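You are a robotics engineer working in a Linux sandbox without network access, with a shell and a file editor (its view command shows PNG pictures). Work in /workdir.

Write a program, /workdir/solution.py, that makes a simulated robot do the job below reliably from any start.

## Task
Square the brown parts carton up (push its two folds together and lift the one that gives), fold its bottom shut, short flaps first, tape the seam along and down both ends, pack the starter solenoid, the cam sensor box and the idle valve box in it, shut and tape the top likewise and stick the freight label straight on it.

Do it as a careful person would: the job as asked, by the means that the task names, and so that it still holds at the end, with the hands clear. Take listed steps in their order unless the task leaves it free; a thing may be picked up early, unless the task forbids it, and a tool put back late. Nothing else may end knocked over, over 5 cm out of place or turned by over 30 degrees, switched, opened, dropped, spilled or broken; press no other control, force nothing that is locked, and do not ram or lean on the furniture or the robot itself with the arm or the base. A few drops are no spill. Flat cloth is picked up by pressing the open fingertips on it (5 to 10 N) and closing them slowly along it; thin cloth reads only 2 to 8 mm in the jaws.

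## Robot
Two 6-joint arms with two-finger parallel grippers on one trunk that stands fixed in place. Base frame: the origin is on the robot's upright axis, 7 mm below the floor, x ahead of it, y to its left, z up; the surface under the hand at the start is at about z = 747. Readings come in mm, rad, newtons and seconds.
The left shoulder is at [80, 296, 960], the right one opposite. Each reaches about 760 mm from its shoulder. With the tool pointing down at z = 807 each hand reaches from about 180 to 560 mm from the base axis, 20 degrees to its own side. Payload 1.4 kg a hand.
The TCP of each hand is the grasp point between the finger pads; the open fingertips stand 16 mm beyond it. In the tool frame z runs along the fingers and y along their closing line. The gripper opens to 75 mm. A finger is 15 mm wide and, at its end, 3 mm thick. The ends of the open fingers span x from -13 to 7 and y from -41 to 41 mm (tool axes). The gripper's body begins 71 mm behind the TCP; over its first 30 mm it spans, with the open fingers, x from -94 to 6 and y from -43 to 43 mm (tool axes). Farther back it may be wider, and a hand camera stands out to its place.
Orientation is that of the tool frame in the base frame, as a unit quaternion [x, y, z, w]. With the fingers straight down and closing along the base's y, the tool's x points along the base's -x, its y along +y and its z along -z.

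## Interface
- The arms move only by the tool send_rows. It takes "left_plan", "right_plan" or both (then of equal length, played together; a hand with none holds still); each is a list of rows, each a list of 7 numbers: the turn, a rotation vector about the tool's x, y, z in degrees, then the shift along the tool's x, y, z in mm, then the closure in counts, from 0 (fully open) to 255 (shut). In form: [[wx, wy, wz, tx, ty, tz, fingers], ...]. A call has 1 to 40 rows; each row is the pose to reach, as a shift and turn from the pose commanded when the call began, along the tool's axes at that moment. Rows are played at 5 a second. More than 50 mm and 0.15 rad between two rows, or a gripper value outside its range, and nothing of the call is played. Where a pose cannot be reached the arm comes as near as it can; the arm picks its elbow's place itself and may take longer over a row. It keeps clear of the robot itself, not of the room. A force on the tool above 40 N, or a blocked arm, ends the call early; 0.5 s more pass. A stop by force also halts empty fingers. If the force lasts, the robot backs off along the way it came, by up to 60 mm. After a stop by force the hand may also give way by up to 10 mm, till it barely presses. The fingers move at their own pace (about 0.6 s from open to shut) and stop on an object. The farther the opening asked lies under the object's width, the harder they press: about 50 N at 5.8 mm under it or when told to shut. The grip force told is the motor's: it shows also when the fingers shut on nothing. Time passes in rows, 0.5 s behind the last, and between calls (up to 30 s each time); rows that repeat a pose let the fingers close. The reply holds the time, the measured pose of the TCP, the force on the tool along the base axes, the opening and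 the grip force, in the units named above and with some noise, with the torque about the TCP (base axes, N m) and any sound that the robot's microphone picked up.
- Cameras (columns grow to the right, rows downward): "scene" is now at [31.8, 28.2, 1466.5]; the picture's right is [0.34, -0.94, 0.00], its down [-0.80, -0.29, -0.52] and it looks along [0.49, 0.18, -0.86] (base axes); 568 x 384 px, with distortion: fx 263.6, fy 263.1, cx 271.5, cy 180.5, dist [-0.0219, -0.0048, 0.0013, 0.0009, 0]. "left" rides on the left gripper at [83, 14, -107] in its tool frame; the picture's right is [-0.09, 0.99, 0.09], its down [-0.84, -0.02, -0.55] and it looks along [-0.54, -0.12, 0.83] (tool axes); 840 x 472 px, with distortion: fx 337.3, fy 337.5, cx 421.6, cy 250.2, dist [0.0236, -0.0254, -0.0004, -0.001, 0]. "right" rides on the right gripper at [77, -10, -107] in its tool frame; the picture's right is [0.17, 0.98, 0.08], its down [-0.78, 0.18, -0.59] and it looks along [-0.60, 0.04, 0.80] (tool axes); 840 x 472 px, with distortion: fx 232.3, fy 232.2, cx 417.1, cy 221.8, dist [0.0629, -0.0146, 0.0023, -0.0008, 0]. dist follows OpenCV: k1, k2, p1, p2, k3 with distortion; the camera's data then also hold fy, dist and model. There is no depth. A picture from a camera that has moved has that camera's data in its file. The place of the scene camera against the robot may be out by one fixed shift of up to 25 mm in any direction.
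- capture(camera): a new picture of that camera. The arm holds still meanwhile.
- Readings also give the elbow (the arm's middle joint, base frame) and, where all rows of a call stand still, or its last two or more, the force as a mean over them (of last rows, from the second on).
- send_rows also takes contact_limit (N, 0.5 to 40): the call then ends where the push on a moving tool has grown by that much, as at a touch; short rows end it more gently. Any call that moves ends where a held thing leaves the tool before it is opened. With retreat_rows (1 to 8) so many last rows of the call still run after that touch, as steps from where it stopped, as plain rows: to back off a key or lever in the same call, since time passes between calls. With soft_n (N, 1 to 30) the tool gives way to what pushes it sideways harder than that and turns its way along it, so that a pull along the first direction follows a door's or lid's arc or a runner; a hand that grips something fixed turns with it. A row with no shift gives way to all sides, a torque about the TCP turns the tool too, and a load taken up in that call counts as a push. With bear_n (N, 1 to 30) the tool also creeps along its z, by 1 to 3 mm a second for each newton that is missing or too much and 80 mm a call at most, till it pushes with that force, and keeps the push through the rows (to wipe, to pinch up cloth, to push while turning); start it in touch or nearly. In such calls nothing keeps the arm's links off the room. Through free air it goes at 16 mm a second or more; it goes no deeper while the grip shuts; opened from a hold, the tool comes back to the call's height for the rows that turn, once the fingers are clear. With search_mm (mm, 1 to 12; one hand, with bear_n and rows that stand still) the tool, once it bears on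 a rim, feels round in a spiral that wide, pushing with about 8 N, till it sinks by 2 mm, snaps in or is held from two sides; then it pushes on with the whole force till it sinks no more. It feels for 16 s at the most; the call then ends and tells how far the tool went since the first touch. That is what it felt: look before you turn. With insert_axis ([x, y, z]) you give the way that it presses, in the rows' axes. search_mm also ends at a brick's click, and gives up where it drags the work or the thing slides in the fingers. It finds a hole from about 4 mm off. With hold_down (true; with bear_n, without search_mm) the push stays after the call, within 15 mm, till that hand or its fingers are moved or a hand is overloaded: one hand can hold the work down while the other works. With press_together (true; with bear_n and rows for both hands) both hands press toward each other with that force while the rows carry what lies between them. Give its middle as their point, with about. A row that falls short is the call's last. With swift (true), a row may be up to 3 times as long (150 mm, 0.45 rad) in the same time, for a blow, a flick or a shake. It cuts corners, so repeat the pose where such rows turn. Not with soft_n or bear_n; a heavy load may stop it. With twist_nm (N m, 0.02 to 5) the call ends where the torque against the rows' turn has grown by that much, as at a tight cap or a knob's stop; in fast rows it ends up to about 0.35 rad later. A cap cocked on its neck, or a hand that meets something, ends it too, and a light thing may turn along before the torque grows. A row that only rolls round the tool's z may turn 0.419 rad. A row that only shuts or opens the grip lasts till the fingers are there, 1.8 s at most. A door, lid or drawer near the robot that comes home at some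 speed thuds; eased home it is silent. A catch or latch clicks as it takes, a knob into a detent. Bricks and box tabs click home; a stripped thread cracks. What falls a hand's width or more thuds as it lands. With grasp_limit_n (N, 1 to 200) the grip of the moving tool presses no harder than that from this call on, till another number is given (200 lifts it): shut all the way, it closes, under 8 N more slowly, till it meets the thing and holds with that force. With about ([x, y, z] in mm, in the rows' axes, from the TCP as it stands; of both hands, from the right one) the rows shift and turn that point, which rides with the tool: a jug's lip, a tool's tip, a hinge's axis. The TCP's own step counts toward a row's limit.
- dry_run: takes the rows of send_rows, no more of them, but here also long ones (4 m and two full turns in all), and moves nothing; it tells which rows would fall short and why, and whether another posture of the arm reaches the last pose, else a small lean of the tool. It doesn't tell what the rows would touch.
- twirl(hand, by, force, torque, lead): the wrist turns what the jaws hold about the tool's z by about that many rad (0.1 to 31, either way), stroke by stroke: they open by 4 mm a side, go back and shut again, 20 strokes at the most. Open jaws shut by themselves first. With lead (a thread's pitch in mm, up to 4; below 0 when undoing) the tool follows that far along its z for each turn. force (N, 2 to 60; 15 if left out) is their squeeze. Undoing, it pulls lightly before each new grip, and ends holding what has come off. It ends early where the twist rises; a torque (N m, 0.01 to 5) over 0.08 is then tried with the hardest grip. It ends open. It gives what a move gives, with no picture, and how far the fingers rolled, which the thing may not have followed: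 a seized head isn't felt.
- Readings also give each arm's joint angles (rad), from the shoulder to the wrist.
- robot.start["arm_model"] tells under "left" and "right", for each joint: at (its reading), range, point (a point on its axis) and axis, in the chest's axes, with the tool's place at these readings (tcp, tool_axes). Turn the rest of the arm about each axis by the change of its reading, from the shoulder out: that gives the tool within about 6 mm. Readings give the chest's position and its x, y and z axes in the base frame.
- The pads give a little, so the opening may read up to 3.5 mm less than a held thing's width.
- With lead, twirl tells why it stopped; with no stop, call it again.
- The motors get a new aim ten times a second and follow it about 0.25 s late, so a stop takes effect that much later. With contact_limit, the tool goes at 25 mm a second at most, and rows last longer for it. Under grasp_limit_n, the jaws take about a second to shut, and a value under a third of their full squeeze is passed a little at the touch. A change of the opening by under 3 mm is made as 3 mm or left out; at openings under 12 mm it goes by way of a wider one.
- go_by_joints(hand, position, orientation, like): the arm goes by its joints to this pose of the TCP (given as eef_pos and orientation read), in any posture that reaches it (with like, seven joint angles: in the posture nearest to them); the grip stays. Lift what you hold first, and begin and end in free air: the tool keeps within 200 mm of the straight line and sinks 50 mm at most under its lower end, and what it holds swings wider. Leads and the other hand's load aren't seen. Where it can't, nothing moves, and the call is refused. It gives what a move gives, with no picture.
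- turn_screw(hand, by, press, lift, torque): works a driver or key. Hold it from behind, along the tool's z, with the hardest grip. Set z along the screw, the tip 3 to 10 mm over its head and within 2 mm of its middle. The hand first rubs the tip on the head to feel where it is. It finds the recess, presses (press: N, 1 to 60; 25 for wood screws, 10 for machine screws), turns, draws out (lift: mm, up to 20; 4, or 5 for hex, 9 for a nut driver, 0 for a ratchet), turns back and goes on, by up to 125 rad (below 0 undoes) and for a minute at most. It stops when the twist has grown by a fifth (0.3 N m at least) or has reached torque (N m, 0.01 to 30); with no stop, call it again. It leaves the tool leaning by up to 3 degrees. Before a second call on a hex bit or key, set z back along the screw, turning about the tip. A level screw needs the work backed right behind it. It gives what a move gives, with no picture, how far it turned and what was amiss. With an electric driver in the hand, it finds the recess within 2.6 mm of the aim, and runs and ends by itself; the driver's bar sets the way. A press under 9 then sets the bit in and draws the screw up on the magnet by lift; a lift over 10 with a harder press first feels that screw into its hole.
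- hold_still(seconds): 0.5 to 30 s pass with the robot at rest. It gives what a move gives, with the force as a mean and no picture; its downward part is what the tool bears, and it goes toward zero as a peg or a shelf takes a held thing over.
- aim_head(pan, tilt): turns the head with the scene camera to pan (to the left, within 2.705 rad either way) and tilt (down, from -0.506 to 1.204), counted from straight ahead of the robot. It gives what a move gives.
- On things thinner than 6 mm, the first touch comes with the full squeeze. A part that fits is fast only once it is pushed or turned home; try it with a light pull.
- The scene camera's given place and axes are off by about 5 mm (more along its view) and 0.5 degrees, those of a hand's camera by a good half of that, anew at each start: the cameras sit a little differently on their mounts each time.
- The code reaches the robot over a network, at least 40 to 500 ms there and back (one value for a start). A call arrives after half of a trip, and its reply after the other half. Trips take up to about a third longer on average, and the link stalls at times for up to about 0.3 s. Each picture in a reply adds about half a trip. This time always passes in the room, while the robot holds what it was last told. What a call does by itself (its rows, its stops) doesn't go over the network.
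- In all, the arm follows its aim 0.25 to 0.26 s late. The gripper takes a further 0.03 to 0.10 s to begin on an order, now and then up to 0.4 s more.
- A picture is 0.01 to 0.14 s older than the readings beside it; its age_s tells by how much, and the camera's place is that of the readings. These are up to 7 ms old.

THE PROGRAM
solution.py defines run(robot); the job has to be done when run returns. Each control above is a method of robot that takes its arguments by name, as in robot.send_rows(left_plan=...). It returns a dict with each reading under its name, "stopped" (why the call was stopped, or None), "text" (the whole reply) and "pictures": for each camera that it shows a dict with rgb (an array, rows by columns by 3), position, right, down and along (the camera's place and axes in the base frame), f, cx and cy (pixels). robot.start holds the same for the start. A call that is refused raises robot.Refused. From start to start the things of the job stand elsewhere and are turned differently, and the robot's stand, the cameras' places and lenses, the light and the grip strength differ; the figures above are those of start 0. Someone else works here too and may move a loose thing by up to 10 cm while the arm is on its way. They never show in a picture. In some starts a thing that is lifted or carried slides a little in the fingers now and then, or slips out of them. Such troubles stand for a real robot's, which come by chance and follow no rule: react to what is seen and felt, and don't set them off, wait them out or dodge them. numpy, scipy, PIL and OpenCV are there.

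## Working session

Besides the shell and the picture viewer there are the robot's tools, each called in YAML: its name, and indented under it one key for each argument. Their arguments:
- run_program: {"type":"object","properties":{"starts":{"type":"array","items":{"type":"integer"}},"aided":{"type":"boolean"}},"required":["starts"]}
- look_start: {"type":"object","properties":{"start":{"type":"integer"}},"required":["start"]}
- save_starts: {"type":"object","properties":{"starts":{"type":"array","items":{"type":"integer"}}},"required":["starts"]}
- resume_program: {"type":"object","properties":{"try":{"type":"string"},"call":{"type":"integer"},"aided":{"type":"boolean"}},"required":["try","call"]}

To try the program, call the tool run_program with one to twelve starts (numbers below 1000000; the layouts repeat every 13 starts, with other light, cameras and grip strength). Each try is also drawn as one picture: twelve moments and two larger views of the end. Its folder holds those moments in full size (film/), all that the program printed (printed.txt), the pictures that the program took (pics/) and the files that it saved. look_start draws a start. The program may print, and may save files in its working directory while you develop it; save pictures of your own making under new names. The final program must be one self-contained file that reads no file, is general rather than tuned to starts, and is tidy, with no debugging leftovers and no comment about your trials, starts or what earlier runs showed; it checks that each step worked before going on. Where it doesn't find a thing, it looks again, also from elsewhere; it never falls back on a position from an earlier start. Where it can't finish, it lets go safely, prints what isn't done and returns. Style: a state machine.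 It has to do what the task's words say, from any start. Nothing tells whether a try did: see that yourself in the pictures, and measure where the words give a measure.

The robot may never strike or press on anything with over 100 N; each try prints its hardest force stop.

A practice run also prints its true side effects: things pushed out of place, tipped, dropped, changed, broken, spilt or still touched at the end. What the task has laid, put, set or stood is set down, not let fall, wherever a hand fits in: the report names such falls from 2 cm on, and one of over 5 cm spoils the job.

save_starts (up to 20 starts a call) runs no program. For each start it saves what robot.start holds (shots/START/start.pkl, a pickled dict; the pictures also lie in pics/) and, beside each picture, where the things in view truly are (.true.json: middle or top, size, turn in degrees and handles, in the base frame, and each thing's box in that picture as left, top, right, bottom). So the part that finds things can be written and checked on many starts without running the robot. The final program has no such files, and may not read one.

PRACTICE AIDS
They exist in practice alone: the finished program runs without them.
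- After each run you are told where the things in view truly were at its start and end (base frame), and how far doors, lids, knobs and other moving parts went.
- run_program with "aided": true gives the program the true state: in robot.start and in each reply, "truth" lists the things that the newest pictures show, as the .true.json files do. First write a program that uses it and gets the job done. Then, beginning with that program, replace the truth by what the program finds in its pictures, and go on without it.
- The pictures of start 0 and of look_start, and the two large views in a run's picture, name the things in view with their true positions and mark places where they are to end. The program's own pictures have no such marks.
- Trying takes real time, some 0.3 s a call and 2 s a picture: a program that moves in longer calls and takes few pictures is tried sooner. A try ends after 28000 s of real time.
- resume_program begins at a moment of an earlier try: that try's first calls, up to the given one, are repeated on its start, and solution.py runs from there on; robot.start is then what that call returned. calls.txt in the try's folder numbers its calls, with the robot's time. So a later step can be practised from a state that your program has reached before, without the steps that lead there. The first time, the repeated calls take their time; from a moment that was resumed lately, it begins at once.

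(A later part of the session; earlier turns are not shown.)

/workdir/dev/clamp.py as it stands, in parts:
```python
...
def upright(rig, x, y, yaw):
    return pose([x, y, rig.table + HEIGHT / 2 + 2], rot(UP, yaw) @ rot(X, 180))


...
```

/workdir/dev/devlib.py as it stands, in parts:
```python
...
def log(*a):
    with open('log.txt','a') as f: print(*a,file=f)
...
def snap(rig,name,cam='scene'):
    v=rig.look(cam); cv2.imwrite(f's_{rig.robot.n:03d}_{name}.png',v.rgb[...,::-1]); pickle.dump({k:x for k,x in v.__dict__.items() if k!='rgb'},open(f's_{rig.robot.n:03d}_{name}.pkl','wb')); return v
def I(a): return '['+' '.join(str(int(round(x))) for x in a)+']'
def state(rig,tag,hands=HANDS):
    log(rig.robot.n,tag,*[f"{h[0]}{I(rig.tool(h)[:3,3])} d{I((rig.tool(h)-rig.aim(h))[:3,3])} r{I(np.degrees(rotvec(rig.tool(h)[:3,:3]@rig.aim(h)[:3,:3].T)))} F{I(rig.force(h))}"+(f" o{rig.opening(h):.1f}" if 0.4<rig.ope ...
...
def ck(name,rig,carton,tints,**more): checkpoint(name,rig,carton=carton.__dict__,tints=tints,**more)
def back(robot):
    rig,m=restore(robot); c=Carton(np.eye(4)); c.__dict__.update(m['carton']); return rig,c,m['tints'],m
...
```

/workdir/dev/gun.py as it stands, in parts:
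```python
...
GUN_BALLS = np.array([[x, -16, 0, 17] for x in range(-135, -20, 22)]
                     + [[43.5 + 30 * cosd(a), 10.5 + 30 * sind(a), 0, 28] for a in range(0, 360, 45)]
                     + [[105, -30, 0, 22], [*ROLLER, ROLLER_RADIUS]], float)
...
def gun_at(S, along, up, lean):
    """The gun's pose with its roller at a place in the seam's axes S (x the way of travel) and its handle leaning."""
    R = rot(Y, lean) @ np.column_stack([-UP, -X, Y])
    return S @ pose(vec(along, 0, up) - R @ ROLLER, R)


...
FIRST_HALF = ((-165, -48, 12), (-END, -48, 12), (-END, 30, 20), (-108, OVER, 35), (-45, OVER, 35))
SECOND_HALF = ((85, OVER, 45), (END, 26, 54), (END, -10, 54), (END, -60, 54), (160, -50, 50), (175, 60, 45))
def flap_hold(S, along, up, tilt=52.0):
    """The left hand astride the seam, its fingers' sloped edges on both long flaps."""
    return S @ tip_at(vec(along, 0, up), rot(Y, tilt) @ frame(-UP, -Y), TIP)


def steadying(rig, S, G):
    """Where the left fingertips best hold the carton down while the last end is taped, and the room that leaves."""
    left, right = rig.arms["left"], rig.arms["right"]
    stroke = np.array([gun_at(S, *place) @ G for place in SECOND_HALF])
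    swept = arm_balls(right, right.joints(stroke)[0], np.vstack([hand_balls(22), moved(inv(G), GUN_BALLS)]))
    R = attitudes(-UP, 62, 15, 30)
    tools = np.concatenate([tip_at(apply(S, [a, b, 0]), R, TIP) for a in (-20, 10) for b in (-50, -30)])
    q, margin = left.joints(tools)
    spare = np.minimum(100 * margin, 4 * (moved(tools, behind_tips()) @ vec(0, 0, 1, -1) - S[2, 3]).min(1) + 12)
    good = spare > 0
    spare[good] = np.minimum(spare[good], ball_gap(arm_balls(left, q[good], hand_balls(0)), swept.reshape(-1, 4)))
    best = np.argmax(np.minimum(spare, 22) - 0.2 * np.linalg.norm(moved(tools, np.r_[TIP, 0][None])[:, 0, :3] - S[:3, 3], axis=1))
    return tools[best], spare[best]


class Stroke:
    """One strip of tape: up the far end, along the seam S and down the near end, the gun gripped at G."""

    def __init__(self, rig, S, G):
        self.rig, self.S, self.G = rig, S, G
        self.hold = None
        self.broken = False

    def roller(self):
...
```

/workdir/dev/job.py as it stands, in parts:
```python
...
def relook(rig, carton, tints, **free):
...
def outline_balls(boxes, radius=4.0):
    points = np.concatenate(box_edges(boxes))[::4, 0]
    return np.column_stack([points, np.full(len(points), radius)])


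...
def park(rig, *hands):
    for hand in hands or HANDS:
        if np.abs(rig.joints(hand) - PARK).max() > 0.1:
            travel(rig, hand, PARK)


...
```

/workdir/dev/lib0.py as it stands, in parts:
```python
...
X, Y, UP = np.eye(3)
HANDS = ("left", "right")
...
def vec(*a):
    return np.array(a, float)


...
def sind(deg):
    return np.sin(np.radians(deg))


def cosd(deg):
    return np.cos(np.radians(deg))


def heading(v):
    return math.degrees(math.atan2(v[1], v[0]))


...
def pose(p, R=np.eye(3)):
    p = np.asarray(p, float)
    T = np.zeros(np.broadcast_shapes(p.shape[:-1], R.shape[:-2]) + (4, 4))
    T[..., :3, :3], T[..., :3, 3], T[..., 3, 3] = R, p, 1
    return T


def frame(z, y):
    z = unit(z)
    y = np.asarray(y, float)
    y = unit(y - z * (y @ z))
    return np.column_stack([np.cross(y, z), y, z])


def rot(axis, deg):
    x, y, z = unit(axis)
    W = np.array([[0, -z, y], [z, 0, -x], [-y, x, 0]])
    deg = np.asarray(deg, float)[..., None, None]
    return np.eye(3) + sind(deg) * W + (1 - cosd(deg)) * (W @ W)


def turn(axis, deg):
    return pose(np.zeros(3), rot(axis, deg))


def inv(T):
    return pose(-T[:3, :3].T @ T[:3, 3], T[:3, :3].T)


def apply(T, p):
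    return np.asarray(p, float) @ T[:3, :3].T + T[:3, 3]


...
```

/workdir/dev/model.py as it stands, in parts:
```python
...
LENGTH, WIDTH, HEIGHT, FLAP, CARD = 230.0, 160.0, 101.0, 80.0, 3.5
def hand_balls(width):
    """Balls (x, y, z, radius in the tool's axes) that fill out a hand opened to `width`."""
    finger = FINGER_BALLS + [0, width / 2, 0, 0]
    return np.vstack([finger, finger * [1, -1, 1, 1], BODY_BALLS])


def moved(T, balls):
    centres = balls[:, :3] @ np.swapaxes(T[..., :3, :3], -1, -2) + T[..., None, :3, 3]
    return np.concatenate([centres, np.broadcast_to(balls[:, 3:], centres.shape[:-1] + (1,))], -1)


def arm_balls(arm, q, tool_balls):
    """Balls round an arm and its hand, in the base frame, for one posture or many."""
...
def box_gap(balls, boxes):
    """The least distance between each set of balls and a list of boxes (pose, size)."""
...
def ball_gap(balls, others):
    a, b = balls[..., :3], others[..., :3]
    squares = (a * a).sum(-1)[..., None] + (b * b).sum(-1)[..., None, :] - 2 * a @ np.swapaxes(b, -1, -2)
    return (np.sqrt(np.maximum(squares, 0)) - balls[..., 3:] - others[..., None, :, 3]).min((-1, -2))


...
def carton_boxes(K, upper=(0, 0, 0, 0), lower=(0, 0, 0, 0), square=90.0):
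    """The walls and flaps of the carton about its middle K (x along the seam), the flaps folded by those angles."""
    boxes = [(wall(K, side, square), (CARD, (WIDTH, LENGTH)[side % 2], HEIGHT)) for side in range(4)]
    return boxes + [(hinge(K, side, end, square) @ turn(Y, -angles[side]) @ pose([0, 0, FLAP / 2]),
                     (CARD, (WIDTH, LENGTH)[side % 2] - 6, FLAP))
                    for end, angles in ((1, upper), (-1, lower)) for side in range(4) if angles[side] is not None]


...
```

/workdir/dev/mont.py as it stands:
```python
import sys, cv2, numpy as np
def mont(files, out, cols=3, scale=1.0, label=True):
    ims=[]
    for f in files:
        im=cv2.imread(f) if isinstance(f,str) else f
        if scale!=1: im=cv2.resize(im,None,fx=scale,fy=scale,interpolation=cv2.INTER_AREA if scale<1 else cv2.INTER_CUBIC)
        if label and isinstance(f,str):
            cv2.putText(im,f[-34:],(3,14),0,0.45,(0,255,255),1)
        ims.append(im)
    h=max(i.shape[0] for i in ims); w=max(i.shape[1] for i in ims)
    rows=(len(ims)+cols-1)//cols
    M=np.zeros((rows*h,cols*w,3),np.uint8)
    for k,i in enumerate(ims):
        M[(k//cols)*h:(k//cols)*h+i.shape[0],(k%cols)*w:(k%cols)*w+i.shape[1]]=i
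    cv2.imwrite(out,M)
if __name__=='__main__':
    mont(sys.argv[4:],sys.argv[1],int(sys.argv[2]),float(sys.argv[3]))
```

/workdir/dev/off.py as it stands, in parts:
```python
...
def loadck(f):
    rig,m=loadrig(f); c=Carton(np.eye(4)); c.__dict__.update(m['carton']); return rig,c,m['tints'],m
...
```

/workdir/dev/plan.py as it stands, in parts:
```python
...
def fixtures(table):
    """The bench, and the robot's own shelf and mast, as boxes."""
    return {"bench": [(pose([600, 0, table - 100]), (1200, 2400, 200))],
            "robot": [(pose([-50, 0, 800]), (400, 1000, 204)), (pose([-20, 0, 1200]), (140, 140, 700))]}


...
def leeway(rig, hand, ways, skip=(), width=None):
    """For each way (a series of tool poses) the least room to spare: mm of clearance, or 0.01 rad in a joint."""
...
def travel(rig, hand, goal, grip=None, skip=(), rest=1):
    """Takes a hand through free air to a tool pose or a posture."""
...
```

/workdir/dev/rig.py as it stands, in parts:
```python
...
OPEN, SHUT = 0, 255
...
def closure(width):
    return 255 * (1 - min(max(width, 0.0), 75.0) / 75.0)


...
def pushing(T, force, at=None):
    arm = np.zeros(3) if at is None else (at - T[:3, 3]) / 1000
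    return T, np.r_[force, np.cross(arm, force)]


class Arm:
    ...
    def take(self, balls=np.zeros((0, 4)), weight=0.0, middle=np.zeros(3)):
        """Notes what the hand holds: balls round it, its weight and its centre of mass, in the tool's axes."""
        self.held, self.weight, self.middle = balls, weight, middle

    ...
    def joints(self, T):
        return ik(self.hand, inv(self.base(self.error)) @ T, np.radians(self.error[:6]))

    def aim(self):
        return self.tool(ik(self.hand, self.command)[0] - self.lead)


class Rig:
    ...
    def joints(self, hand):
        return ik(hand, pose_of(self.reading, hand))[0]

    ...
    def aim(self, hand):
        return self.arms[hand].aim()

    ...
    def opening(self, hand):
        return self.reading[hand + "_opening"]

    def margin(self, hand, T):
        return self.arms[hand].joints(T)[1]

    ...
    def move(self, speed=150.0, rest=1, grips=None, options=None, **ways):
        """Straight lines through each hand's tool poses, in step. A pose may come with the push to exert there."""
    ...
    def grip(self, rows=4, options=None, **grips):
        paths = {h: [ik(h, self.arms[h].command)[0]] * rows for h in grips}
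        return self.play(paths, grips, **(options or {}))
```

```bash
cd /workdir; cat > dev/pack.py <<'EOF'
class Part:
    """A thing to pack: its middle P (x along it), its size, the squeeze it takes and about what it weighs."""

    def __init__(self, name, size, squeeze, weight, bite):
        self.name, self.size, self.squeeze, self.weight, self.bite = name, vec(*size), squeeze, weight, bite
        self.P = None

    def boxes(self):
        return [(self.P, self.size)]

    def balls(self):
        return outline_balls([(np.eye(4), self.size)], 0.0)

    def grasp(self, along, tilt):
        return pose(np.multiply.outer(along, X) + (self.size[2] / 2 - self.bite) * UP, rot(Y, tilt) @ frame(-UP, -Y))


def pick_room(rig, part, P, G):
    """The room that each grasp leaves at the part's place P, and which way round the part is best taken for it."""
    rooms = [leeway(rig, "left", np.stack([T @ G, pose(50 * UP) @ T @ G], 1), (part.name, "arm", "bench"), 75)
             for T in (P, P @ turn(UP, 180))]
    return np.max(rooms, 0), P @ turn(UP, 180 * np.argmax(rooms, 0))


def placings(rig, carton, part, packed):
    """Grasps and tool poses that set the part down in the carton, and the room that each leaves.

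    The first part goes to the near end, the other two lie side by side behind it."""
    floor = pose([*carton.K[:2, 3], rig.table + 2 * CARD], rot(UP, heading(-np.sign(carton.K[0, 0]) * carton.K[:3, 0])))
    half, chance = part.size / 2, np.random.default_rng(0)
    low, high = (((25 + half[0], -15, -8, 10, 0), (110 - half[0], 15, 8, 34, 0)),
                 ((-56, -48, 0, -16, -18), (-26, -38, 26, 8, 0)),
                 ((-54, 12, 0, -24, 0), (-24, 40, 8, 0, 14)))[len(packed)]
    u, v, along, tilt, lean = chance.uniform(low, high, (1500, 5)).T
    G = part.grasp(along, -tilt)
    middle = np.column_stack([u, v, half[2] * cosd(lean) + half[1] * np.abs(sind(lean))])
    P = floor @ pose(middle, rot(UP, chance.uniform(-6, 6, len(u))) @ rot(X, lean))
    boxes = carton.boxes() + [box for other in packed for box in other.boxes()]
    own = np.minimum(box_gap(moved(P @ G, hand_balls(part.size[1] + 8)), boxes), 3 + box_gap(moved(P, part.balls()), boxes))
    best = np.argsort(-own)[:150]
    ways = np.stack([pose(lift * UP) @ P[best] @ G[best] for lift in (0, 90, 185)], 1)
    return G[best], ways[:, 0], np.minimum(3 * own[best] + 9, leeway(rig, "left", ways, ("carton", "arm", "bench", part.name)))


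def way_out(carton, part, packed, T, G):
    """Tool poses that rise from T out of the carton, each shifted to where hand and part have most room."""
    boxes = carton.boxes() + [box for other in packed for box in other.boxes()]
    balls = np.vstack([hand_balls(part.size[1] + 8), moved(inv(G), part.balls()) - [0, 0, 0, 3]])
    shifts = np.array([[x, y, 0] for x in range(-8, 9, 2) for y in range(-6, 7, 2)])
    way = [T]
    for _ in range(10):
        options = pose(shifts + 19.5 * UP) @ way[-1]
        room = box_gap(moved(options, balls), boxes) + box_gap(moved(pose(-10 * UP) @ options, balls), boxes)
        way.append(options[np.argmax(np.minimum(room, 36) - 0.2 * np.linalg.norm(shifts, axis=1))])
    log('way', I(box_gap(moved(np.array(way), balls), boxes)), I((way[-1] - T)[:3, 3]))
    return way


def pick_up(rig, part, P, G):
    """Grips the part, which lies at P, and lifts it. False if it is not in the jaws then."""
    rig.move(speed=80, rest=2, left=P @ G)
    rig.grip(rows=7, options={"grasp_limit_n": part.squeeze}, left=SHUT); state(rig, 'gripped', ['left'])
    rig.arms["left"].take(moved(inv(G), part.balls()), part.weight, apply(inv(G), np.zeros(3)))
    rig.room[part.name] = []
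    rig.move(speed=100, rest=3, left=pose(60 * UP) @ P @ G); state(rig, 'lifted', ['left']); snap(rig, 'held', 'left')
    return abs(rig.opening("left") - part.size[1]) < 10


def let_go(rig, part):
    rig.arms["left"].take()
    rig.move(speed=60, rest=2, left=pushing(rig.aim("left"), -0.5 * UP)); state(rig, 'down', ['left']); snap(rig, 'in')
    rig.grip(rows=3, options={"grasp_limit_n": 200}, left=closure(rig.opening("left") + 11))
EOF
cat > dev/e37.py <<'EOF'
def mkparts(): return [Part('idle valve box',(75,55,50),12,1.5,13),Part('cam sensor box',(100,45,40),12,1.2,11),Part('starter solenoid',(98,46,46),30,4,18)]
def main(robot):
    rig,c,tints,m=back(robot); packed=[]
    for p in mkparts():
        t=rig.robot.truth[p.name]; p.size=vec(*t['size']); p.size[1]-=4*(p.weight>3); p.P=pose([t['centre'][0]+14,t['centre'][1]-3,rig.table+p.size[2]/2],rot(UP,t['yaw']))
        G,T,room=placings(rig,c,p,packed); r2,P=pick_room(rig,p,p.P,G); k=np.argmax(np.minimum(room,r2)); log(p.name,round(room.max()),round(room[k]),round(r2[k]),I(G[k][:3,3]),T[k][:3,2],I(apply(inv(c.K),T[k][:3,3])))
        if min(room[k],r2[k])<0: return
        way=way_out(c,p,packed,T[k],G[k])
        travel(rig,'left',pose(70*UP)@P[k]@G[k],OPEN,rest=3); snap(rig,'over','left')
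        if not pick_up(rig,p,P[k],G[k]) and not hasattr(robot,'T'): return
        travel(rig,'left',way[-1]); rig.move(speed=70,rest=2,left=way[-2::-1]); state(rig,'in',['left'])
        let_go(rig,p); rig.move(speed=90,left=way[1:]); p.P=T[k]@inv(G[k]); packed.append(p)
        park(rig); relook(rig,c,tints)
    ck('packed',rig,c,tints,**{k:m[k] for k in 'ABG'})
EOF
./b dev/e37.py runs/064_start8/ck_up.pkl >/dev/null; grep -v seen /tmp/fake/log.txt
```

```text
idle valve box -55 -55 1 [1 0 12] [-0.5 -0.  -0.9] [-64 -14 9]
```

```bash
cd /workdir; cat > /tmp/t1.py <<'EOF'
exec(open('/workdir/dev/off.py').read())
os.chdir('/tmp')
rig,c,tints,m=loadck('/workdir/runs/064_start8/ck_up.pkl'); rig.room=fixtures(rig.table); print(rig.arms['left'].error[:6])
rig.arms['left'].error[:]=0
def search(part,packed,places,low,high,n=6000):
    half=part.size/2; ch=np.random.default_rng(0)
    c.K=upright(rig,0,0,0); floor=pose([0,0,rig.table+7]); boxes=c.boxes()+[(floor@pose([u,v,s[2]/2]),s) for u,v,s in packed]
    x=ch.uniform(low,high,(n*4,6)); u,v,al,ti,le,yw=x.T
    G=part.grasp(al,-ti); P=floor@pose(np.column_stack([u,v,half[2]*cosd(le)+half[1]*abs(sind(le))]),rot(UP,yw)@rot(X,le))
    own=np.minimum(box_gap(moved(P@G,hand_balls(part.size[1]+8)),boxes),3+box_gap(moved(P,part.balls()),boxes))
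    b=np.flatnonzero(own>-1)[:1500]; print(part.name,len(b),round(own.max(),1))
    for X_,Y_,yaw in places:
        W=pose([X_,Y_,0],rot(UP,yaw))@P[b]@G[b]
        mg=100*rig.arms['left'].joints(np.stack([pose(l*UP)@W for l in (0,90,165)],1))[1]
        s=np.minimum(3*own[b]+9,mg.min(1)); k=np.argmax(s); s0=np.minimum(3*own[b]+9,mg[:,0]); k0=np.argmax(s0)
        print(' ',(X_,Y_,yaw),round(s[k]),I(x[b[k]]),'| low only',round(s0[k0]),I(x[b[k0]]))
pl=[(352,-109,180),(400,-80,180),(400,-80,0),(400,-70,150),(400,-70,-30),(400,-90,90),(400,-90,-90)]
V=Part('v',(78,57,52),12,1.5,13); C=Part('c',(104,47,41),12,1.2,11)
search(V,[],pl,(64,-25,-10,-10,-20,-6),(72,25,10,36,20,6))
search(C,[(68,0,V.size)],pl,(-58,-48,0,-20,-20,-5),(-26,-36,26,15,5,5))
EOF
python3 /tmp/t1.py
```

```text
[-0.4  0.9  0.  -4.8  1.1  7. ]
v 1500 2.8
  (352, -109, 180) 7 [68 15 -5 0 19 2] | low only 17 [69 13 5 31 20 2]
  (400, -80, 180) 7 [68 15 -5 0 19 2] | low only 10 [65 -7 -4 25 13 5]
  (400, -80, 0) -6 [69 -16 -1 34 -19 6] | low only -6 [69 -16 -1 34 -19 6]
  (400, -70, 150) 7 [68 15 -5 0 19 2] | low only 7 [65 -10 2 1 -7 2]
  (400, -70, -30) -55 [69 -16 -1 34 -19 6] | low only -55 [69 -16 -1 34 -19 6]
  (400, -90, 90) 7 [68 -12 4 4 -18 -2] | low only 7 [65 -10 2 1 -7 2]
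  (400, -90, -90) -17 [70 15 -4 34 19 -6] | low only -17 [70 15 -4 34 19 -6]
c 1302 3.1
  (352, -109, 180) -12 [-32 -36 4 -17 -7 -3] | low only 17 [-49 -36 16 -17 -9 0]
  (400, -80, 180) -18 [-32 -36 4 -17 -7 -3] | low only 16 [-44 -37 14 -18 -8 5]
  (400, -80, 0) -3 [-30 -38 25 6 -16 5] | low only -3 [-30 -38 25 6 -16 5]
  (400, -70, 150) -12 [-57 -38 25 -19 -9 -2] | low only 17 [-48 -44 12 -20 -17 1]
  (400, -70, -30) -62 [-27 -45 24 8 -17 4] | low only -62 [-27 -45 24 8 -17 4]
  (400, -90, 90) 3 [-54 -37 21 -20 -19 2] | low only 17 [-39 -40 8 -16 -16 -4]
  (400, -90, -90) -18 [-28 -45 26 12 -19 -4] | low only -15 [-28 -36 5 -7 -19 -5]
```

```bash
cd /workdir; python3 - <<'EOF'
s=open('dev/pack.py').read()
a=s.index('def placings'); b=s.index('def pick_up')
s=s[:a]+'''def way_in(rig, carton, part, packed, takes):
    """A grasp that `takes` allows, the tool's poses from the part's seat up out of the carton, and their least room.

    The first part goes to the near end, the other two lie side by side behind it. A beam search finds the way."""
    floor = pose([*carton.K[:2, 3], rig.table + 2 * CARD], rot(UP, heading(-np.sign(carton.K[0, 0]) * carton.K[:3, 0])))
    half, chance = part.size / 2, np.random.default_rng(0)
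    boxes = carton_boxes(carton.K, (None,) * 4, carton.top) + [box for other in packed for box in other.boxes()]
    hand, load = hand_balls(part.size[1] + 8), part.balls() - [0, 0, 0, 3]

    def room(P, G):
        gap = box_gap(np.concatenate([moved(P @ G, hand), moved(P, load)], 1), boxes)
        return np.minimum(3 * gap + 6, 150 * rig.margin("left", P @ G) + 6)

    low, high = (((25 + half[0], -15, -8, 0, -4), (110 - half[0], 20, 8, 34, 16)),
                 ((-56, -48, 0, -20, -18), (-26, -37, 26, 8, 0)),
                 ((-54, 12, 0, -24, -6), (-24, 40, 10, 4, 14)))[len(packed)]
    u, v, along, tilt, lean = chance.uniform(low, high, (3000, 5)).T
    G = part.grasp(along, -tilt)
    P = floor @ pose(np.column_stack([u, v, half[2] * cosd(lean) + half[1] * np.abs(sind(lean))]),
                     rot(UP, chance.uniform(-5, 5, len(u))) @ rot(X, lean))
    least = room(P, G)
    keep = np.argsort(-least)[:200]
    ways, G, least = P[keep, None], G[keep], np.minimum(least[keep], takes(G[keep]))
    cost = np.exp(-least / 6)
    for _ in range(14):
        keep = np.repeat(np.argsort(cost)[:25], 40)
        last, step = ways[keep, -1], chance.uniform(-1, 1, (len(keep), 5))
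        P = pose(last[:, :3, 3] + step[:, :3] * [7, 5, 0] + 13.5 * UP,
                 rot(X, 4 * step[:, 2]) @ rot(Y, 5 * step[:, 3]) @ rot(UP, 2 * step[:, 4]) @ last[:, :3, :3])
        now, ahead = room(P, G[keep]), room(pose(25 * UP) @ P, G[keep])
        ways, G, least = np.concatenate([ways[keep], P[:, None]], 1), G[keep], np.minimum(least[keep], now)
        cost = cost[keep] + np.exp(-now / 6) + 0.1 * np.exp(-ahead / 12) + 0.003 * (step ** 2).sum(1)
    best = np.argmin(cost); log('way', I(room(ways[best], G[best])), I(apply(inv(floor), ways[best, 0, :3, 3])), ((ways[best] @ G[best])[[0, -1], :3, 2]).ravel())
    return G[best], ways[best] @ G[best], least[best]


'''+s[b:]
open('dev/pack.py','w').write(s)
EOF
cat > /tmp/t1.py <<'EOF'
exec(open('/workdir/dev/off.py').read())
os.chdir('/tmp'); log=print
rig,c,tints,m=loadck('/workdir/runs/064_start8/ck_up.pkl'); rig.room=fixtures(rig.table)
for e4,place in ((-5,(352,-109,0)),(3,(352,-109,0)),(-5,(390,-90,0)),(-5,(352,-140,0))):
    rig.arms['left'].error[3]=e4; c.K=upright(rig,*place); packed=[]; t=time.time(); print(e4,place)
    for p in [Part('idle valve box',(80,59,53),12,1.5,13),Part('cam sensor box',(107,48,43),12,1.2,11),Part('starter solenoid',(102,47,47),30,4,18)]:
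        G,way,r=way_in(rig,c,p,packed,lambda G:30); p.P=way[0]@inv(G); p.P=pose([*p.P[:2,3],rig.table+7+p.size[2]/2],rot(UP,heading(p.P[:3,0]))); packed.append(p)
print(time.time()-t)
EOF
python3 /tmp/t1.py
```

```text
-5 (352, -109, 0)
way [19 35 45 44 45 50 56 63 64 72 75 78 76 84 87] [65 1 33] [-0.4 -0.2 -0.9  0.1 -0.5 -0.9]
way [14 11 14 12 19 27 31 35 41 53 69 79 80 96 99] [-51 -39 26] [ 0.3  0.2 -0.9  0.6 -0.1 -0.8]
way [17 17 17 16 22 37 46 69 84 89 87 92 100 85 89] [-31 34 27] [ 0.3 -0.1 -1.   0.4 -0.3 -0.8]
3 (352, -109, 0)
way [19 35 45 44 45 50 56 63 64 70 62 66 78 83 79] [65 1 33] [-0.4 -0.2 -0.9  0.  -0.4 -0.9]
way [14 11 14 12 19 27 31 35 41 53 69 79 80 96 100] [-51 -39 26] [ 0.3  0.2 -0.9  0.6 -0.1 -0.8]
way [17 17 17 16 22 37 46 69 84 89 87 92 100 85 89] [-31 34 27] [ 0.3 -0.1 -1.   0.4 -0.3 -0.8]
-5 (390, -90, 0)
way [6 21 29 40 47 47 54 56 57 57 59 58 75 71 85] [68 5 33] [-0.4 -0.3 -0.9  0.2 -0.4 -0.9]
way [10 12 15 16 16 24 28 36 42 48 59 60 68 94 94] [-43 -41 26] [ 0.3  0.2 -0.9  0.6 -0.1 -0.8]
way [17 17 21 23 26 39 40 69 68 72 64 66 75 80 83] [-25 32 28] [ 0.1 -0.2 -1.   0.4 -0.4 -0.8]
-5 (352, -140, 0)
way [6 20 28 36 45 45 44 50 52 58 58 71 77 83 86] [68 5 33] [-0.4 -0.3 -0.9  0.1 -0.5 -0.9]
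way [2 5 8 10 15 23 29 30 32 36 53 56 69 83 84] [-56 -40 25] [ 0.3  0.2 -0.9  0.7 -0.2 -0.7]
way [14 14 18 17 21 33 45 57 71 69 72 80 83 84 88] [-29 30 28] [ 0.2 -0.2 -0.9  0.4 -0.5 -0.8]
4.306992053985596
```

```bash
cd /workdir; python3 - <<'EOF'
s=open('dev/pack.py').read()
s=s.replace('return np.minimum(3 * gap + 6, 150 * rig.margin("left", P @ G) + 6)','return 6 + np.minimum(np.minimum(3 * gap, 150 * rig.margin("left", P @ G)), 45)')
open('dev/pack.py','w').write(s)
s=open('dev/e37.py').read()
a=s.index('        G,T,room'); b=s.index('        park(rig)')
s=s[:a]+'''        G,way,room=way_in(rig,c,p,packed,lambda G:pick_room(rig,p,p.P,G)[0]); way=list(way); P=pick_room(rig,p,p.P,G[None])[1][0]; log(p.name,round(room))
        if room<0: return
        travel(rig,'left',pose(70*UP)@P@G,OPEN,rest=3); snap(rig,'over','left')
        if not pick_up(rig,p,P,G) and not hasattr(robot,'T'): return
        travel(rig,'left',way[-1]); rig.move(speed=70,rest=2,left=way[-2::-1]); state(rig,'in',['left'])
        let_go(rig,p); rig.move(speed=90,left=way[1:]); T=way[0]@inv(G); p.P=pose([*T[:2,3],rig.table+7+p.size[2]/2],rot(UP,heading(T[:3,0]))); packed.append(p)
'''+s[b:]
open('dev/e37.py','w').write(s)
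EOF
./b dev/e37.py runs/064_start8/ck_up.pkl >/dev/null; grep -v seen /tmp/fake/log.txt
```

```text
way [3 19 41 50 46 51 47 50 51 51 51 51 51 51 51] [69 -3 28] [-0.1 -0.2 -1.   0.1 -0.3 -0.9]
idle valve box 3
way [14 12 15 17 20 25 26 29 38 51 51 51 51 51 51] [-43 -41 24] [ 0.3  0.2 -0.9  0.6 -0.  -0.8]
cam sensor box 12
way [17 26 24 27 39 50 51 51 51 51 51 51 51 51 51] [-25 32 28] [ 0.1 -0.2 -1.   0.2 -0.4 -0.9]
starter solenoid 17
checkpoint packed 301
```

resume_program:
  try: "064_start8"
  call: 259
  aided: true

```text
start 8: the program ran to its end; ended at 672 s after 42 calls; force stops 0; side effects: none; picture: runs/066_start8/film.png
truly, at the start (base frame, mm): brown parts carton middle [378.0, -123.0, 734.0], turned -96.0 degrees; starter solenoid middle [320.0, 281.0, 756.0], turned 68.0 degrees; brown parts carton inside top [334.0, -118.0, 816.0], turned -96.0 degrees; cam sensor box middle [309.0, 148.0, 752.0], turned 46.0 degrees; idle valve box middle [412.0, 137.0, 757.0], turned 110.0 degrees; freight label middle [549.0, 137.0, 808.0], turned -69.0 degrees; brown parts carton left wall middle [382.0, -88.0, 741.0], turned to 2.0 degrees (shut 90.0, open 0.0); brown parts carton front bottom flap middle [287.0, -113.0, 734.0], turned to 0.0 degrees (shut 90.0, open 0.0); brown parts carton left bottom flap middle [295.0, -79.0, 741.0], turned to 0.0 degrees (shut 90.0, open 0.0); brown parts carton back wall middle [362.0, -282.0, 744.0], turned to 178.0 degrees (shut 90.0, open 0.0); brown parts carton front top flap middle [469.0, -132.0, 734.0], turned to 0.0 degrees (shut 90.0, open 0.0); brown parts carton left top flap middle [469.0, -97.0, 741.0], turned to 0.0 degrees (shut 90.0, open 0.0); brown parts carton back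 bottom flap middle [271.0, -272.0, 744.0], turned to 0.0 degrees (shut 90.0, open 0.0); brown parts carton back top flap middle [453.0, -291.0, 744.0], turned to 0.0 degrees (shut 90.0, open 0.0); label feeder middle [574.0, 146.0, 770.0], turned -69.0 degrees; red tape gun middle [470.0, -464.0, 761.0], turned -20.0 degrees
truly, at the end (base frame, mm): brown parts carton middle [334.0, -27.0, 785.0], turned 1.0 degrees; starter solenoid middle [367.0, -144.0, 762.0], turned 2.0 degrees; brown parts carton inside top [335.0, -109.0, 740.0], turned 1.0 degrees; cam sensor box middle [380.0, -73.0, 759.0], turned -1.0 degrees; idle valve box middle [263.0, -112.0, 764.0], turned 179.0 degrees; freight label middle [549.0, 137.0, 808.0], turned -69.0 degrees; red tape gun middle [438.0, -470.0, 761.0], turned 46.0 degrees
truly, parts that move: brown parts carton left wall turns from 90 (shut) to 0 (open) degrees: 2 at the start, 2 to 89.9 on the way, 89.9 at the end; brown parts carton front bottom flap turns from 90 (shut) to 0 (open) degrees: 0 at the start, 0 to 90.3 on the way, 90.2 at the end; brown parts carton left bottom flap turns from 90 (shut) to 0 (open) degrees: 0 at the start, 0 to 90 on the way, 89.9 at the end; brown parts carton back wall turns from 90 (shut) to 0 (open) degrees: 178 at the start, 90.1 to 178 on the way, 90.1 at the end; brown parts carton front top flap turns from 90 (shut) to 0 (open) degrees: 0 at the start, 0 to 0.1 on the way, 0 at the end; brown parts carton left top flap turns from 90 (shut) to 0 (open) degrees: 0 at the start, -1.9 to 1.1 on the way, -1.4 at the end; brown parts carton back bottom flap turns from 90 (shut) to 0 (open) degrees: 0 at the start, 0 to 90.3 on the way, 90.2 at the end; brown parts carton back top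 flap turns from 90 (shut) to 0 (open) degrees: 0 at the start, 0 to 1.5 on the way, 0.7 at the end
```

```bash
cd /workdir; ./last 4 0.55 | sed 's/W=89.. //; s/[bflr]b=90 //g' | grep -v ^way; d=$(ls -d runs/* | tail -1); python3 dev/mont.py /tmp/m.jpg 3 0.62 $d/s_*over.png $d/s_*in.png $d/s_*_c.png
```

```text
/workdir/runs/066_start8
idle valve box 3
263 gripped l[424 141 769] d[-1 0 -1] r[0 0 0] F[0 0 0] o53.4 |[334 -26 785] y1 t90
264 lifted l[423 141 825] d[-1 0 -5] r[0 0 0] F[1 0 -3] o53.4 |[334 -26 785] y1 t90
267 in l[276 -114 796] d[0 -8 15] r[-2 1 1] F[2 -3 3] o53.4 |[334 -27 785] y1 t90
268 down l[274 -114 795] d[-2 -8 14] r[-2 1 1] F[0 -1 4] o53.4 |[333 -27 785] y1 t90
seen [350 -111 787] 1 moved [-1 -1 0] 90 [90 90 90 90] [0 0 0 0] 0.7  |[334 -27 785] y1 t90
cam sensor box 12
277 gripped l[318 142 761] d[-1 1 -1] r[0 0 0] F[0 1 0] o43.2 |[334 -27 785] y1 t90
278 lifted l[317 141 820] d[-2 1 -3] r[0 0 0] F[0 0 -2] o43.2 |[334 -27 785] y1 t90
281 in l[386 -77 779] d[1 -6 6] r[-1 -1 0] F[-1 1 -1] o43.2 |[334 -27 785] y1 t90
282 down l[386 -78 778] d[1 -7 5] r[-1 -1 0] F[-1 1 -1] o43.2 |[334 -27 785] y1 t90
seen [350 -111 787] 1 moved [0 0 0] 90 [90 90 90 90] [0 0 0 0] 0.72  |[334 -27 785] y1 t90
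starter solenoid 18
291 gripped l[329 270 763] d[-2 0 1] r[0 0 0] F[0 0 0] o42.3 |[334 -27 785] y1 t90
292 lifted l[328 268 819] d[-3 -1 -3] r[0 1 0] F[0 0 -5] o42.3 |[334 -27 785] y1 t90
295 in l[366 -143 780] d[-1 0 7] r[0 0 0] F[-2 3 -2] o42.3 |[334 -27 785] y1 t90
296 down l[366 -142 779] d[0 0 5] r[0 0 0] F[0 0 3] o42.3 |[334 -27 785] y1 t90
seen [349 -111 787] 1 moved [0 0 0] 90 [90 90 90 90] [0 0 0 0] 0.71  |[334 -27 785] y1 t90
checkpoint packed 301
```

View /tmp/m.jpg

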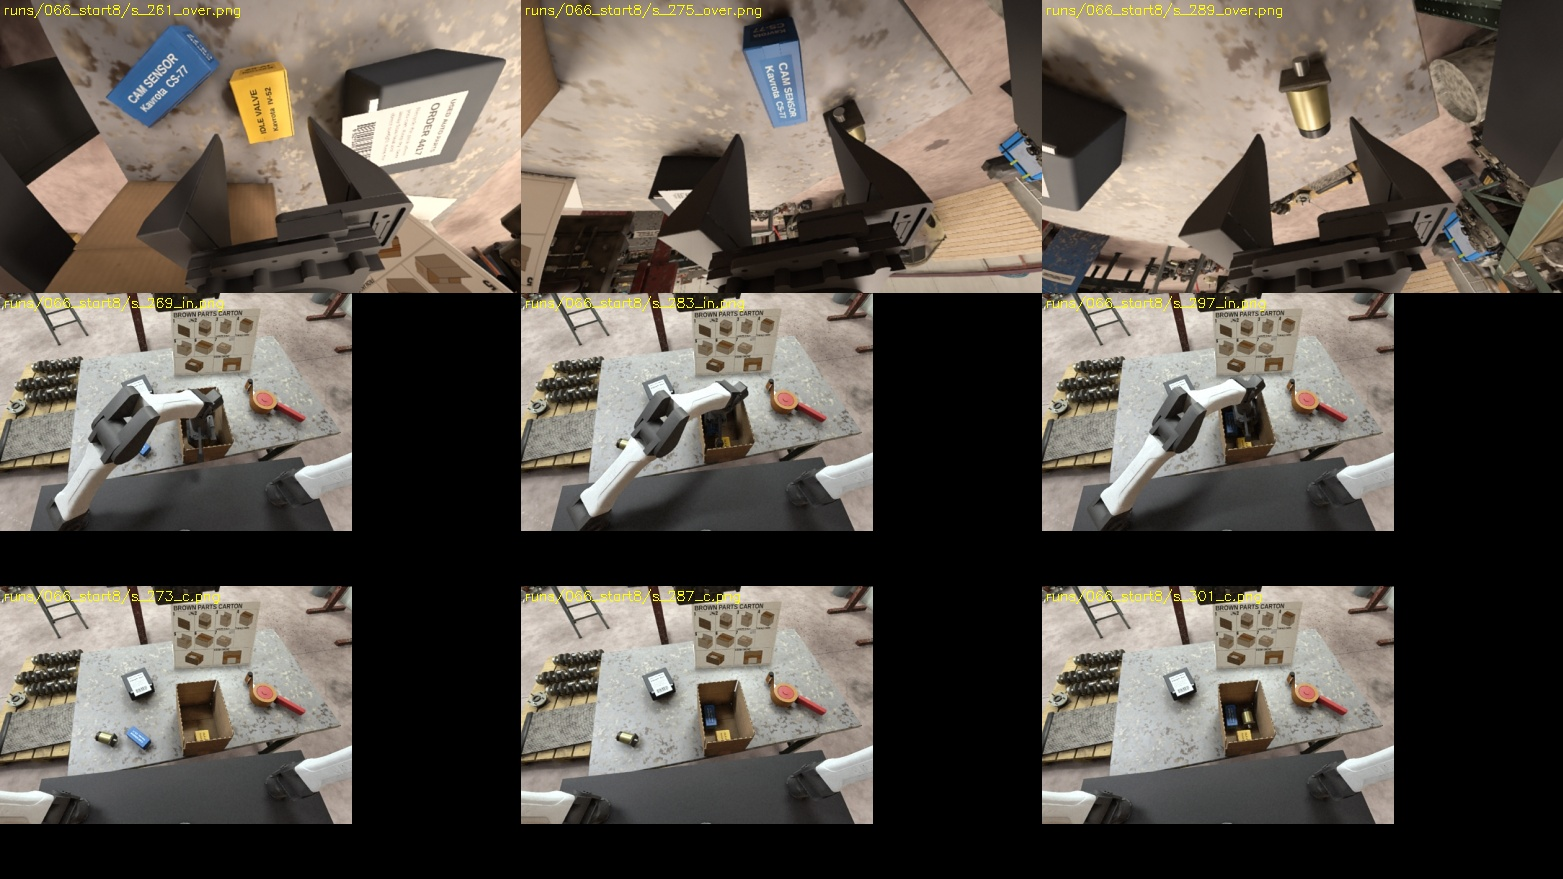

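```bash
cd /workdir; python3 - <<'EOF'
s=open('dev/pack.py').read()
a=s.index('    low, high = (('); b=s.index('    u, v, along')
s=s[:a]+'''    low, high = (((-60, 34, 0, -26, 0), (-42, 48, 12, 0, 18)),
                 ((-60, -44, 0, -26, -18), (-42, -24, 26, 4, 4)),
                 ((94 - half[0], -20, -6, 6, -4), (110 - half[0], 20, 14, 32, 16)))[len(packed)]
'''+s[b:]
s=s.replace("The first part goes to the near end, the other two lie side by side behind it.","The first two parts lie side by side at the far end, the last one before them.")
open('dev/pack.py','w').write(s)
s=open('/tmp/t1.py').read()
s=s.replace("[Part('idle valve box',(80,59,53),12,1.5,13),Part('cam sensor box',(107,48,43),12,1.2,11),Part('starter solenoid',(102,47,47),30,4,18)]","[Part('starter solenoid',(102,47,47),30,4,18),Part('cam sensor box',(107,48,43),12,1.2,11),Part('idle valve box',(80,59,53),12,1.5,9)]").replace("(3,(352,-109,0)),","(3,(352,-109,0)),(0,(345,-95,0)),").replace(",(-5,(352,-140,0))","")
open('/tmp/t1.py','w').write(s)
EOF
python3 /tmp/t1.py | cut -c1-20,45-
```

```text
-5 (352, -109, 0)
way [14 19 18 20 22 51 51] [-47 35 28] [ 0.4 -0.2 -0.9  0.5 -0.3 -0.8]
way [17 18 12 17 21 51 51] [-43 -35 25] [ 0.2  0.1 -1.   0.6 -0.1 -0.8]
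way [22 29 41 39 50 51 51] [56 1 32] [-0.4 -0.2 -0.9  0.  -0.4 -0.9]
3 (352, -109, 0)
way [14 19 18 20 22 51 51] [-47 35 28] [ 0.4 -0.2 -0.9  0.5 -0.3 -0.8]
way [17 18 12 17 21 51 51] [-43 -35 25] [ 0.2  0.1 -1.   0.6 -0.1 -0.8]
way [22 29 41 39 50 51 51] [56 1 32] [-0.4 -0.2 -0.9 -0.  -0.5 -0.9]
0 (345, -95, 0)
way [14 19 18 20 22 51 51] [-47 35 28] [ 0.4 -0.2 -0.9  0.5 -0.3 -0.8]
way [17 18 16 18 28 51 51] [-43 -35 25] [ 0.2  0.1 -1.   0.5 -0.1 -0.9]
way [22 36 43 41 47 51 51] [56 1 32] [-0.4 -0.2 -0.9 -0.1 -0.4 -0.9]
-5 (390, -90, 0)
way [14 19 18 20 22 51 51] [-47 35 28] [ 0.4 -0.2 -0.9  0.6 -0.3 -0.8]
way [12 15 19 22 31 51 51] [-59 -37 27] [ 0.4  0.2 -0.9  0.8  0.1 -0.6]
way [11 28 31 44 51 51 51] [61 1 33] [-0.4 -0.2 -0.9  0.1 -0.4 -0.9]
4.4020185470581055
```

```bash
cd /workdir; python3 - <<'EOF'
s=open('dev/gun.py').read()
a=s.index('class Stroke')
s=s[:a]+'''def stroke_room(rig, S, G):
    """The least room that the arms have while they tape the seam S with the gun gripped at G."""
    left, right = rig.arms["left"], rig.arms["right"]
    things = [box for name, boxes in rig.room.items() if name not in ("carton", "gun") for box in boxes]
    q, margin = right.joints(np.array([gun_at(S, *place) @ G for place in FIRST_HALF + SECOND_HALF]))
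    swept = arm_balls(right, q, np.vstack([hand_balls(22), moved(inv(G), GUN_BALLS)]))
    holds = np.array([flap_hold(S, *place) for place in ((45, 3, 34), (45, 0), (100, 3), (155, 70), (45, 85))])
    holding = arm_balls(left, left.joints(holds)[0], hand_balls(50))
    parts = (100 * margin.min(), box_gap(swept, things).min(), leeway(rig, "left", holds[None], ("carton", "gun", "arm"), 50)[0],
             ball_gap(holding[[0, 0, 1, 1, 2]], swept[:5]).min() - 15)
    return parts


'''+s[a:]
open('dev/gun.py','w').write(s)
EOF
cat > /tmp/t1.py <<'EOF'
exec(open('/workdir/dev/off.py').read())
os.chdir('/tmp'); log=print
rig,c,tints,m=loadck('/workdir/runs/066_start8/ck_packed.pkl'); rig.room=fixtures(rig.table); G=m['G']
print(I(stroke_room(rig,pose([495,-110,rig.table+183],rot(UP,145)),G)))
for h in HANDS: rig.arms[h].error[:]=0
for z in (183,105):
  out=[]
  for x in range(360,561,20):
    for y in range(-220,1,20):
        for yaw in range(90,171,5):
            S=pose([x,y,rig.table+z],rot(UP,yaw)); p=stroke_room(rig,S,G); out.append((min(p),x,y,yaw,p,S))
  out.sort(key=lambda o:-o[0]); print(z,sum(o[0]>8 for o in out))
  for o in out[:40:4]: print(o[1:4],I(o[4]),round(steadying(rig,o[5],G)[1]))
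EOF
python3 /tmp/t1.py
```

```text
[37 45 37 25]
183 544
(540, -60, 130) [70 36 37 34] 0
(560, 0, 140) [55 35 55 34] 0
(540, -40, 140) [62 39 52 34] 0
(520, -100, 135) [58 44 33 33] -1
(560, -20, 125) [59 32 34 34] -1
(520, -60, 140) [58 37 56 32] 3
(480, -140, 125) [61 31 32 34] -1
(520, -100, 130) [62 40 31 34] 0
(500, -100, 130) [62 31 45 34] 0
(520, -80, 140) [56 46 45 30] 9
105 546
(500, -100, 100) [42 33 36 34] -1
(500, -100, 105) [53 33 45 34] 0
(560, -80, 130) [40 33 37 34] 0
(500, -60, 105) [34 32 65 34] -1
(440, -180, 100) [35 32 35 34] -1
(480, -120, 100) [46 32 42 34] -1
(520, -80, 105) [44 32 39 34] 0
(540, -80, 120) [55 32 44 34] -1
(540, -20, 115) [40 32 64 34] 0
(560, -40, 115) [51 32 39 34] 0
```

```bash
cd /workdir; sed -i 's/for a in (-20, 10) for b in (-50, -30)/for a in (-50, -20, 10) for b in (-55, -30)/' dev/gun.py; cat > /tmp/t1.py <<'EOF'
exec(open('/workdir/dev/off.py').read())
os.chdir('/tmp'); log=print
rig,c,tints,m=loadck('/workdir/runs/066_start8/ck_packed.pkl'); rig.room=fixtures(rig.table); G=m['G']
for h in HANDS: rig.arms[h].error[:]=0
for z in (183,105):
  print(z)
  for x in range(420,541,20):
    row=[]
    for y in range(-220,-39,30):
        b=(-99,0)
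        for yaw in range(115,166,5):
            S=pose([x,y,rig.table+z],rot(UP,yaw)); p=min(stroke_room(rig,S,G))
            if p>max(b[0],0): p=min(p,steadying(rig,S,G)[1])
            b=max(b,(round(p),yaw))
        row.append('%3d/%d'%b)
    print(x,*row)
EOF
python3 /tmp/t1.py
```

```text
183
420   8/125   5/145   5/150  -1/155  -5/115  -8/160 -12/165
440   1/130  20/130  11/135   5/155   6/160   7/160   8/165
460 -10/130  12/130  22/140  22/140  17/145  16/160  16/165
480 -21/130   0/135  19/140  22/145  22/150  22/155  23/155
500 -33/130 -12/135   8/135  22/145  22/150  22/155  22/160
520 -45/130 -25/135  -5/140  13/145  22/155  22/155  22/160
540 -58/135 -37/135 -18/140   0/145  18/145  26/150  27/150
105
420   6/125   2/130   2/125  -5/115 -12/115 -14/115 -17/115
440   0/125   5/130   7/130   3/130  -2/135  -3/115  -8/115
460  -1/125   6/130   9/130  12/135   9/140   4/140   0/145
480   0/125   7/130   6/135  12/135  12/140  12/145  11/145
500 -10/130   0/135   7/135  10/135  12/140  12/145  12/145
520 -23/135  -1/135   4/135   8/140  12/140  12/145  12/145
540 -36/135 -15/140   4/140   3/145  10/145  14/145  14/145
```

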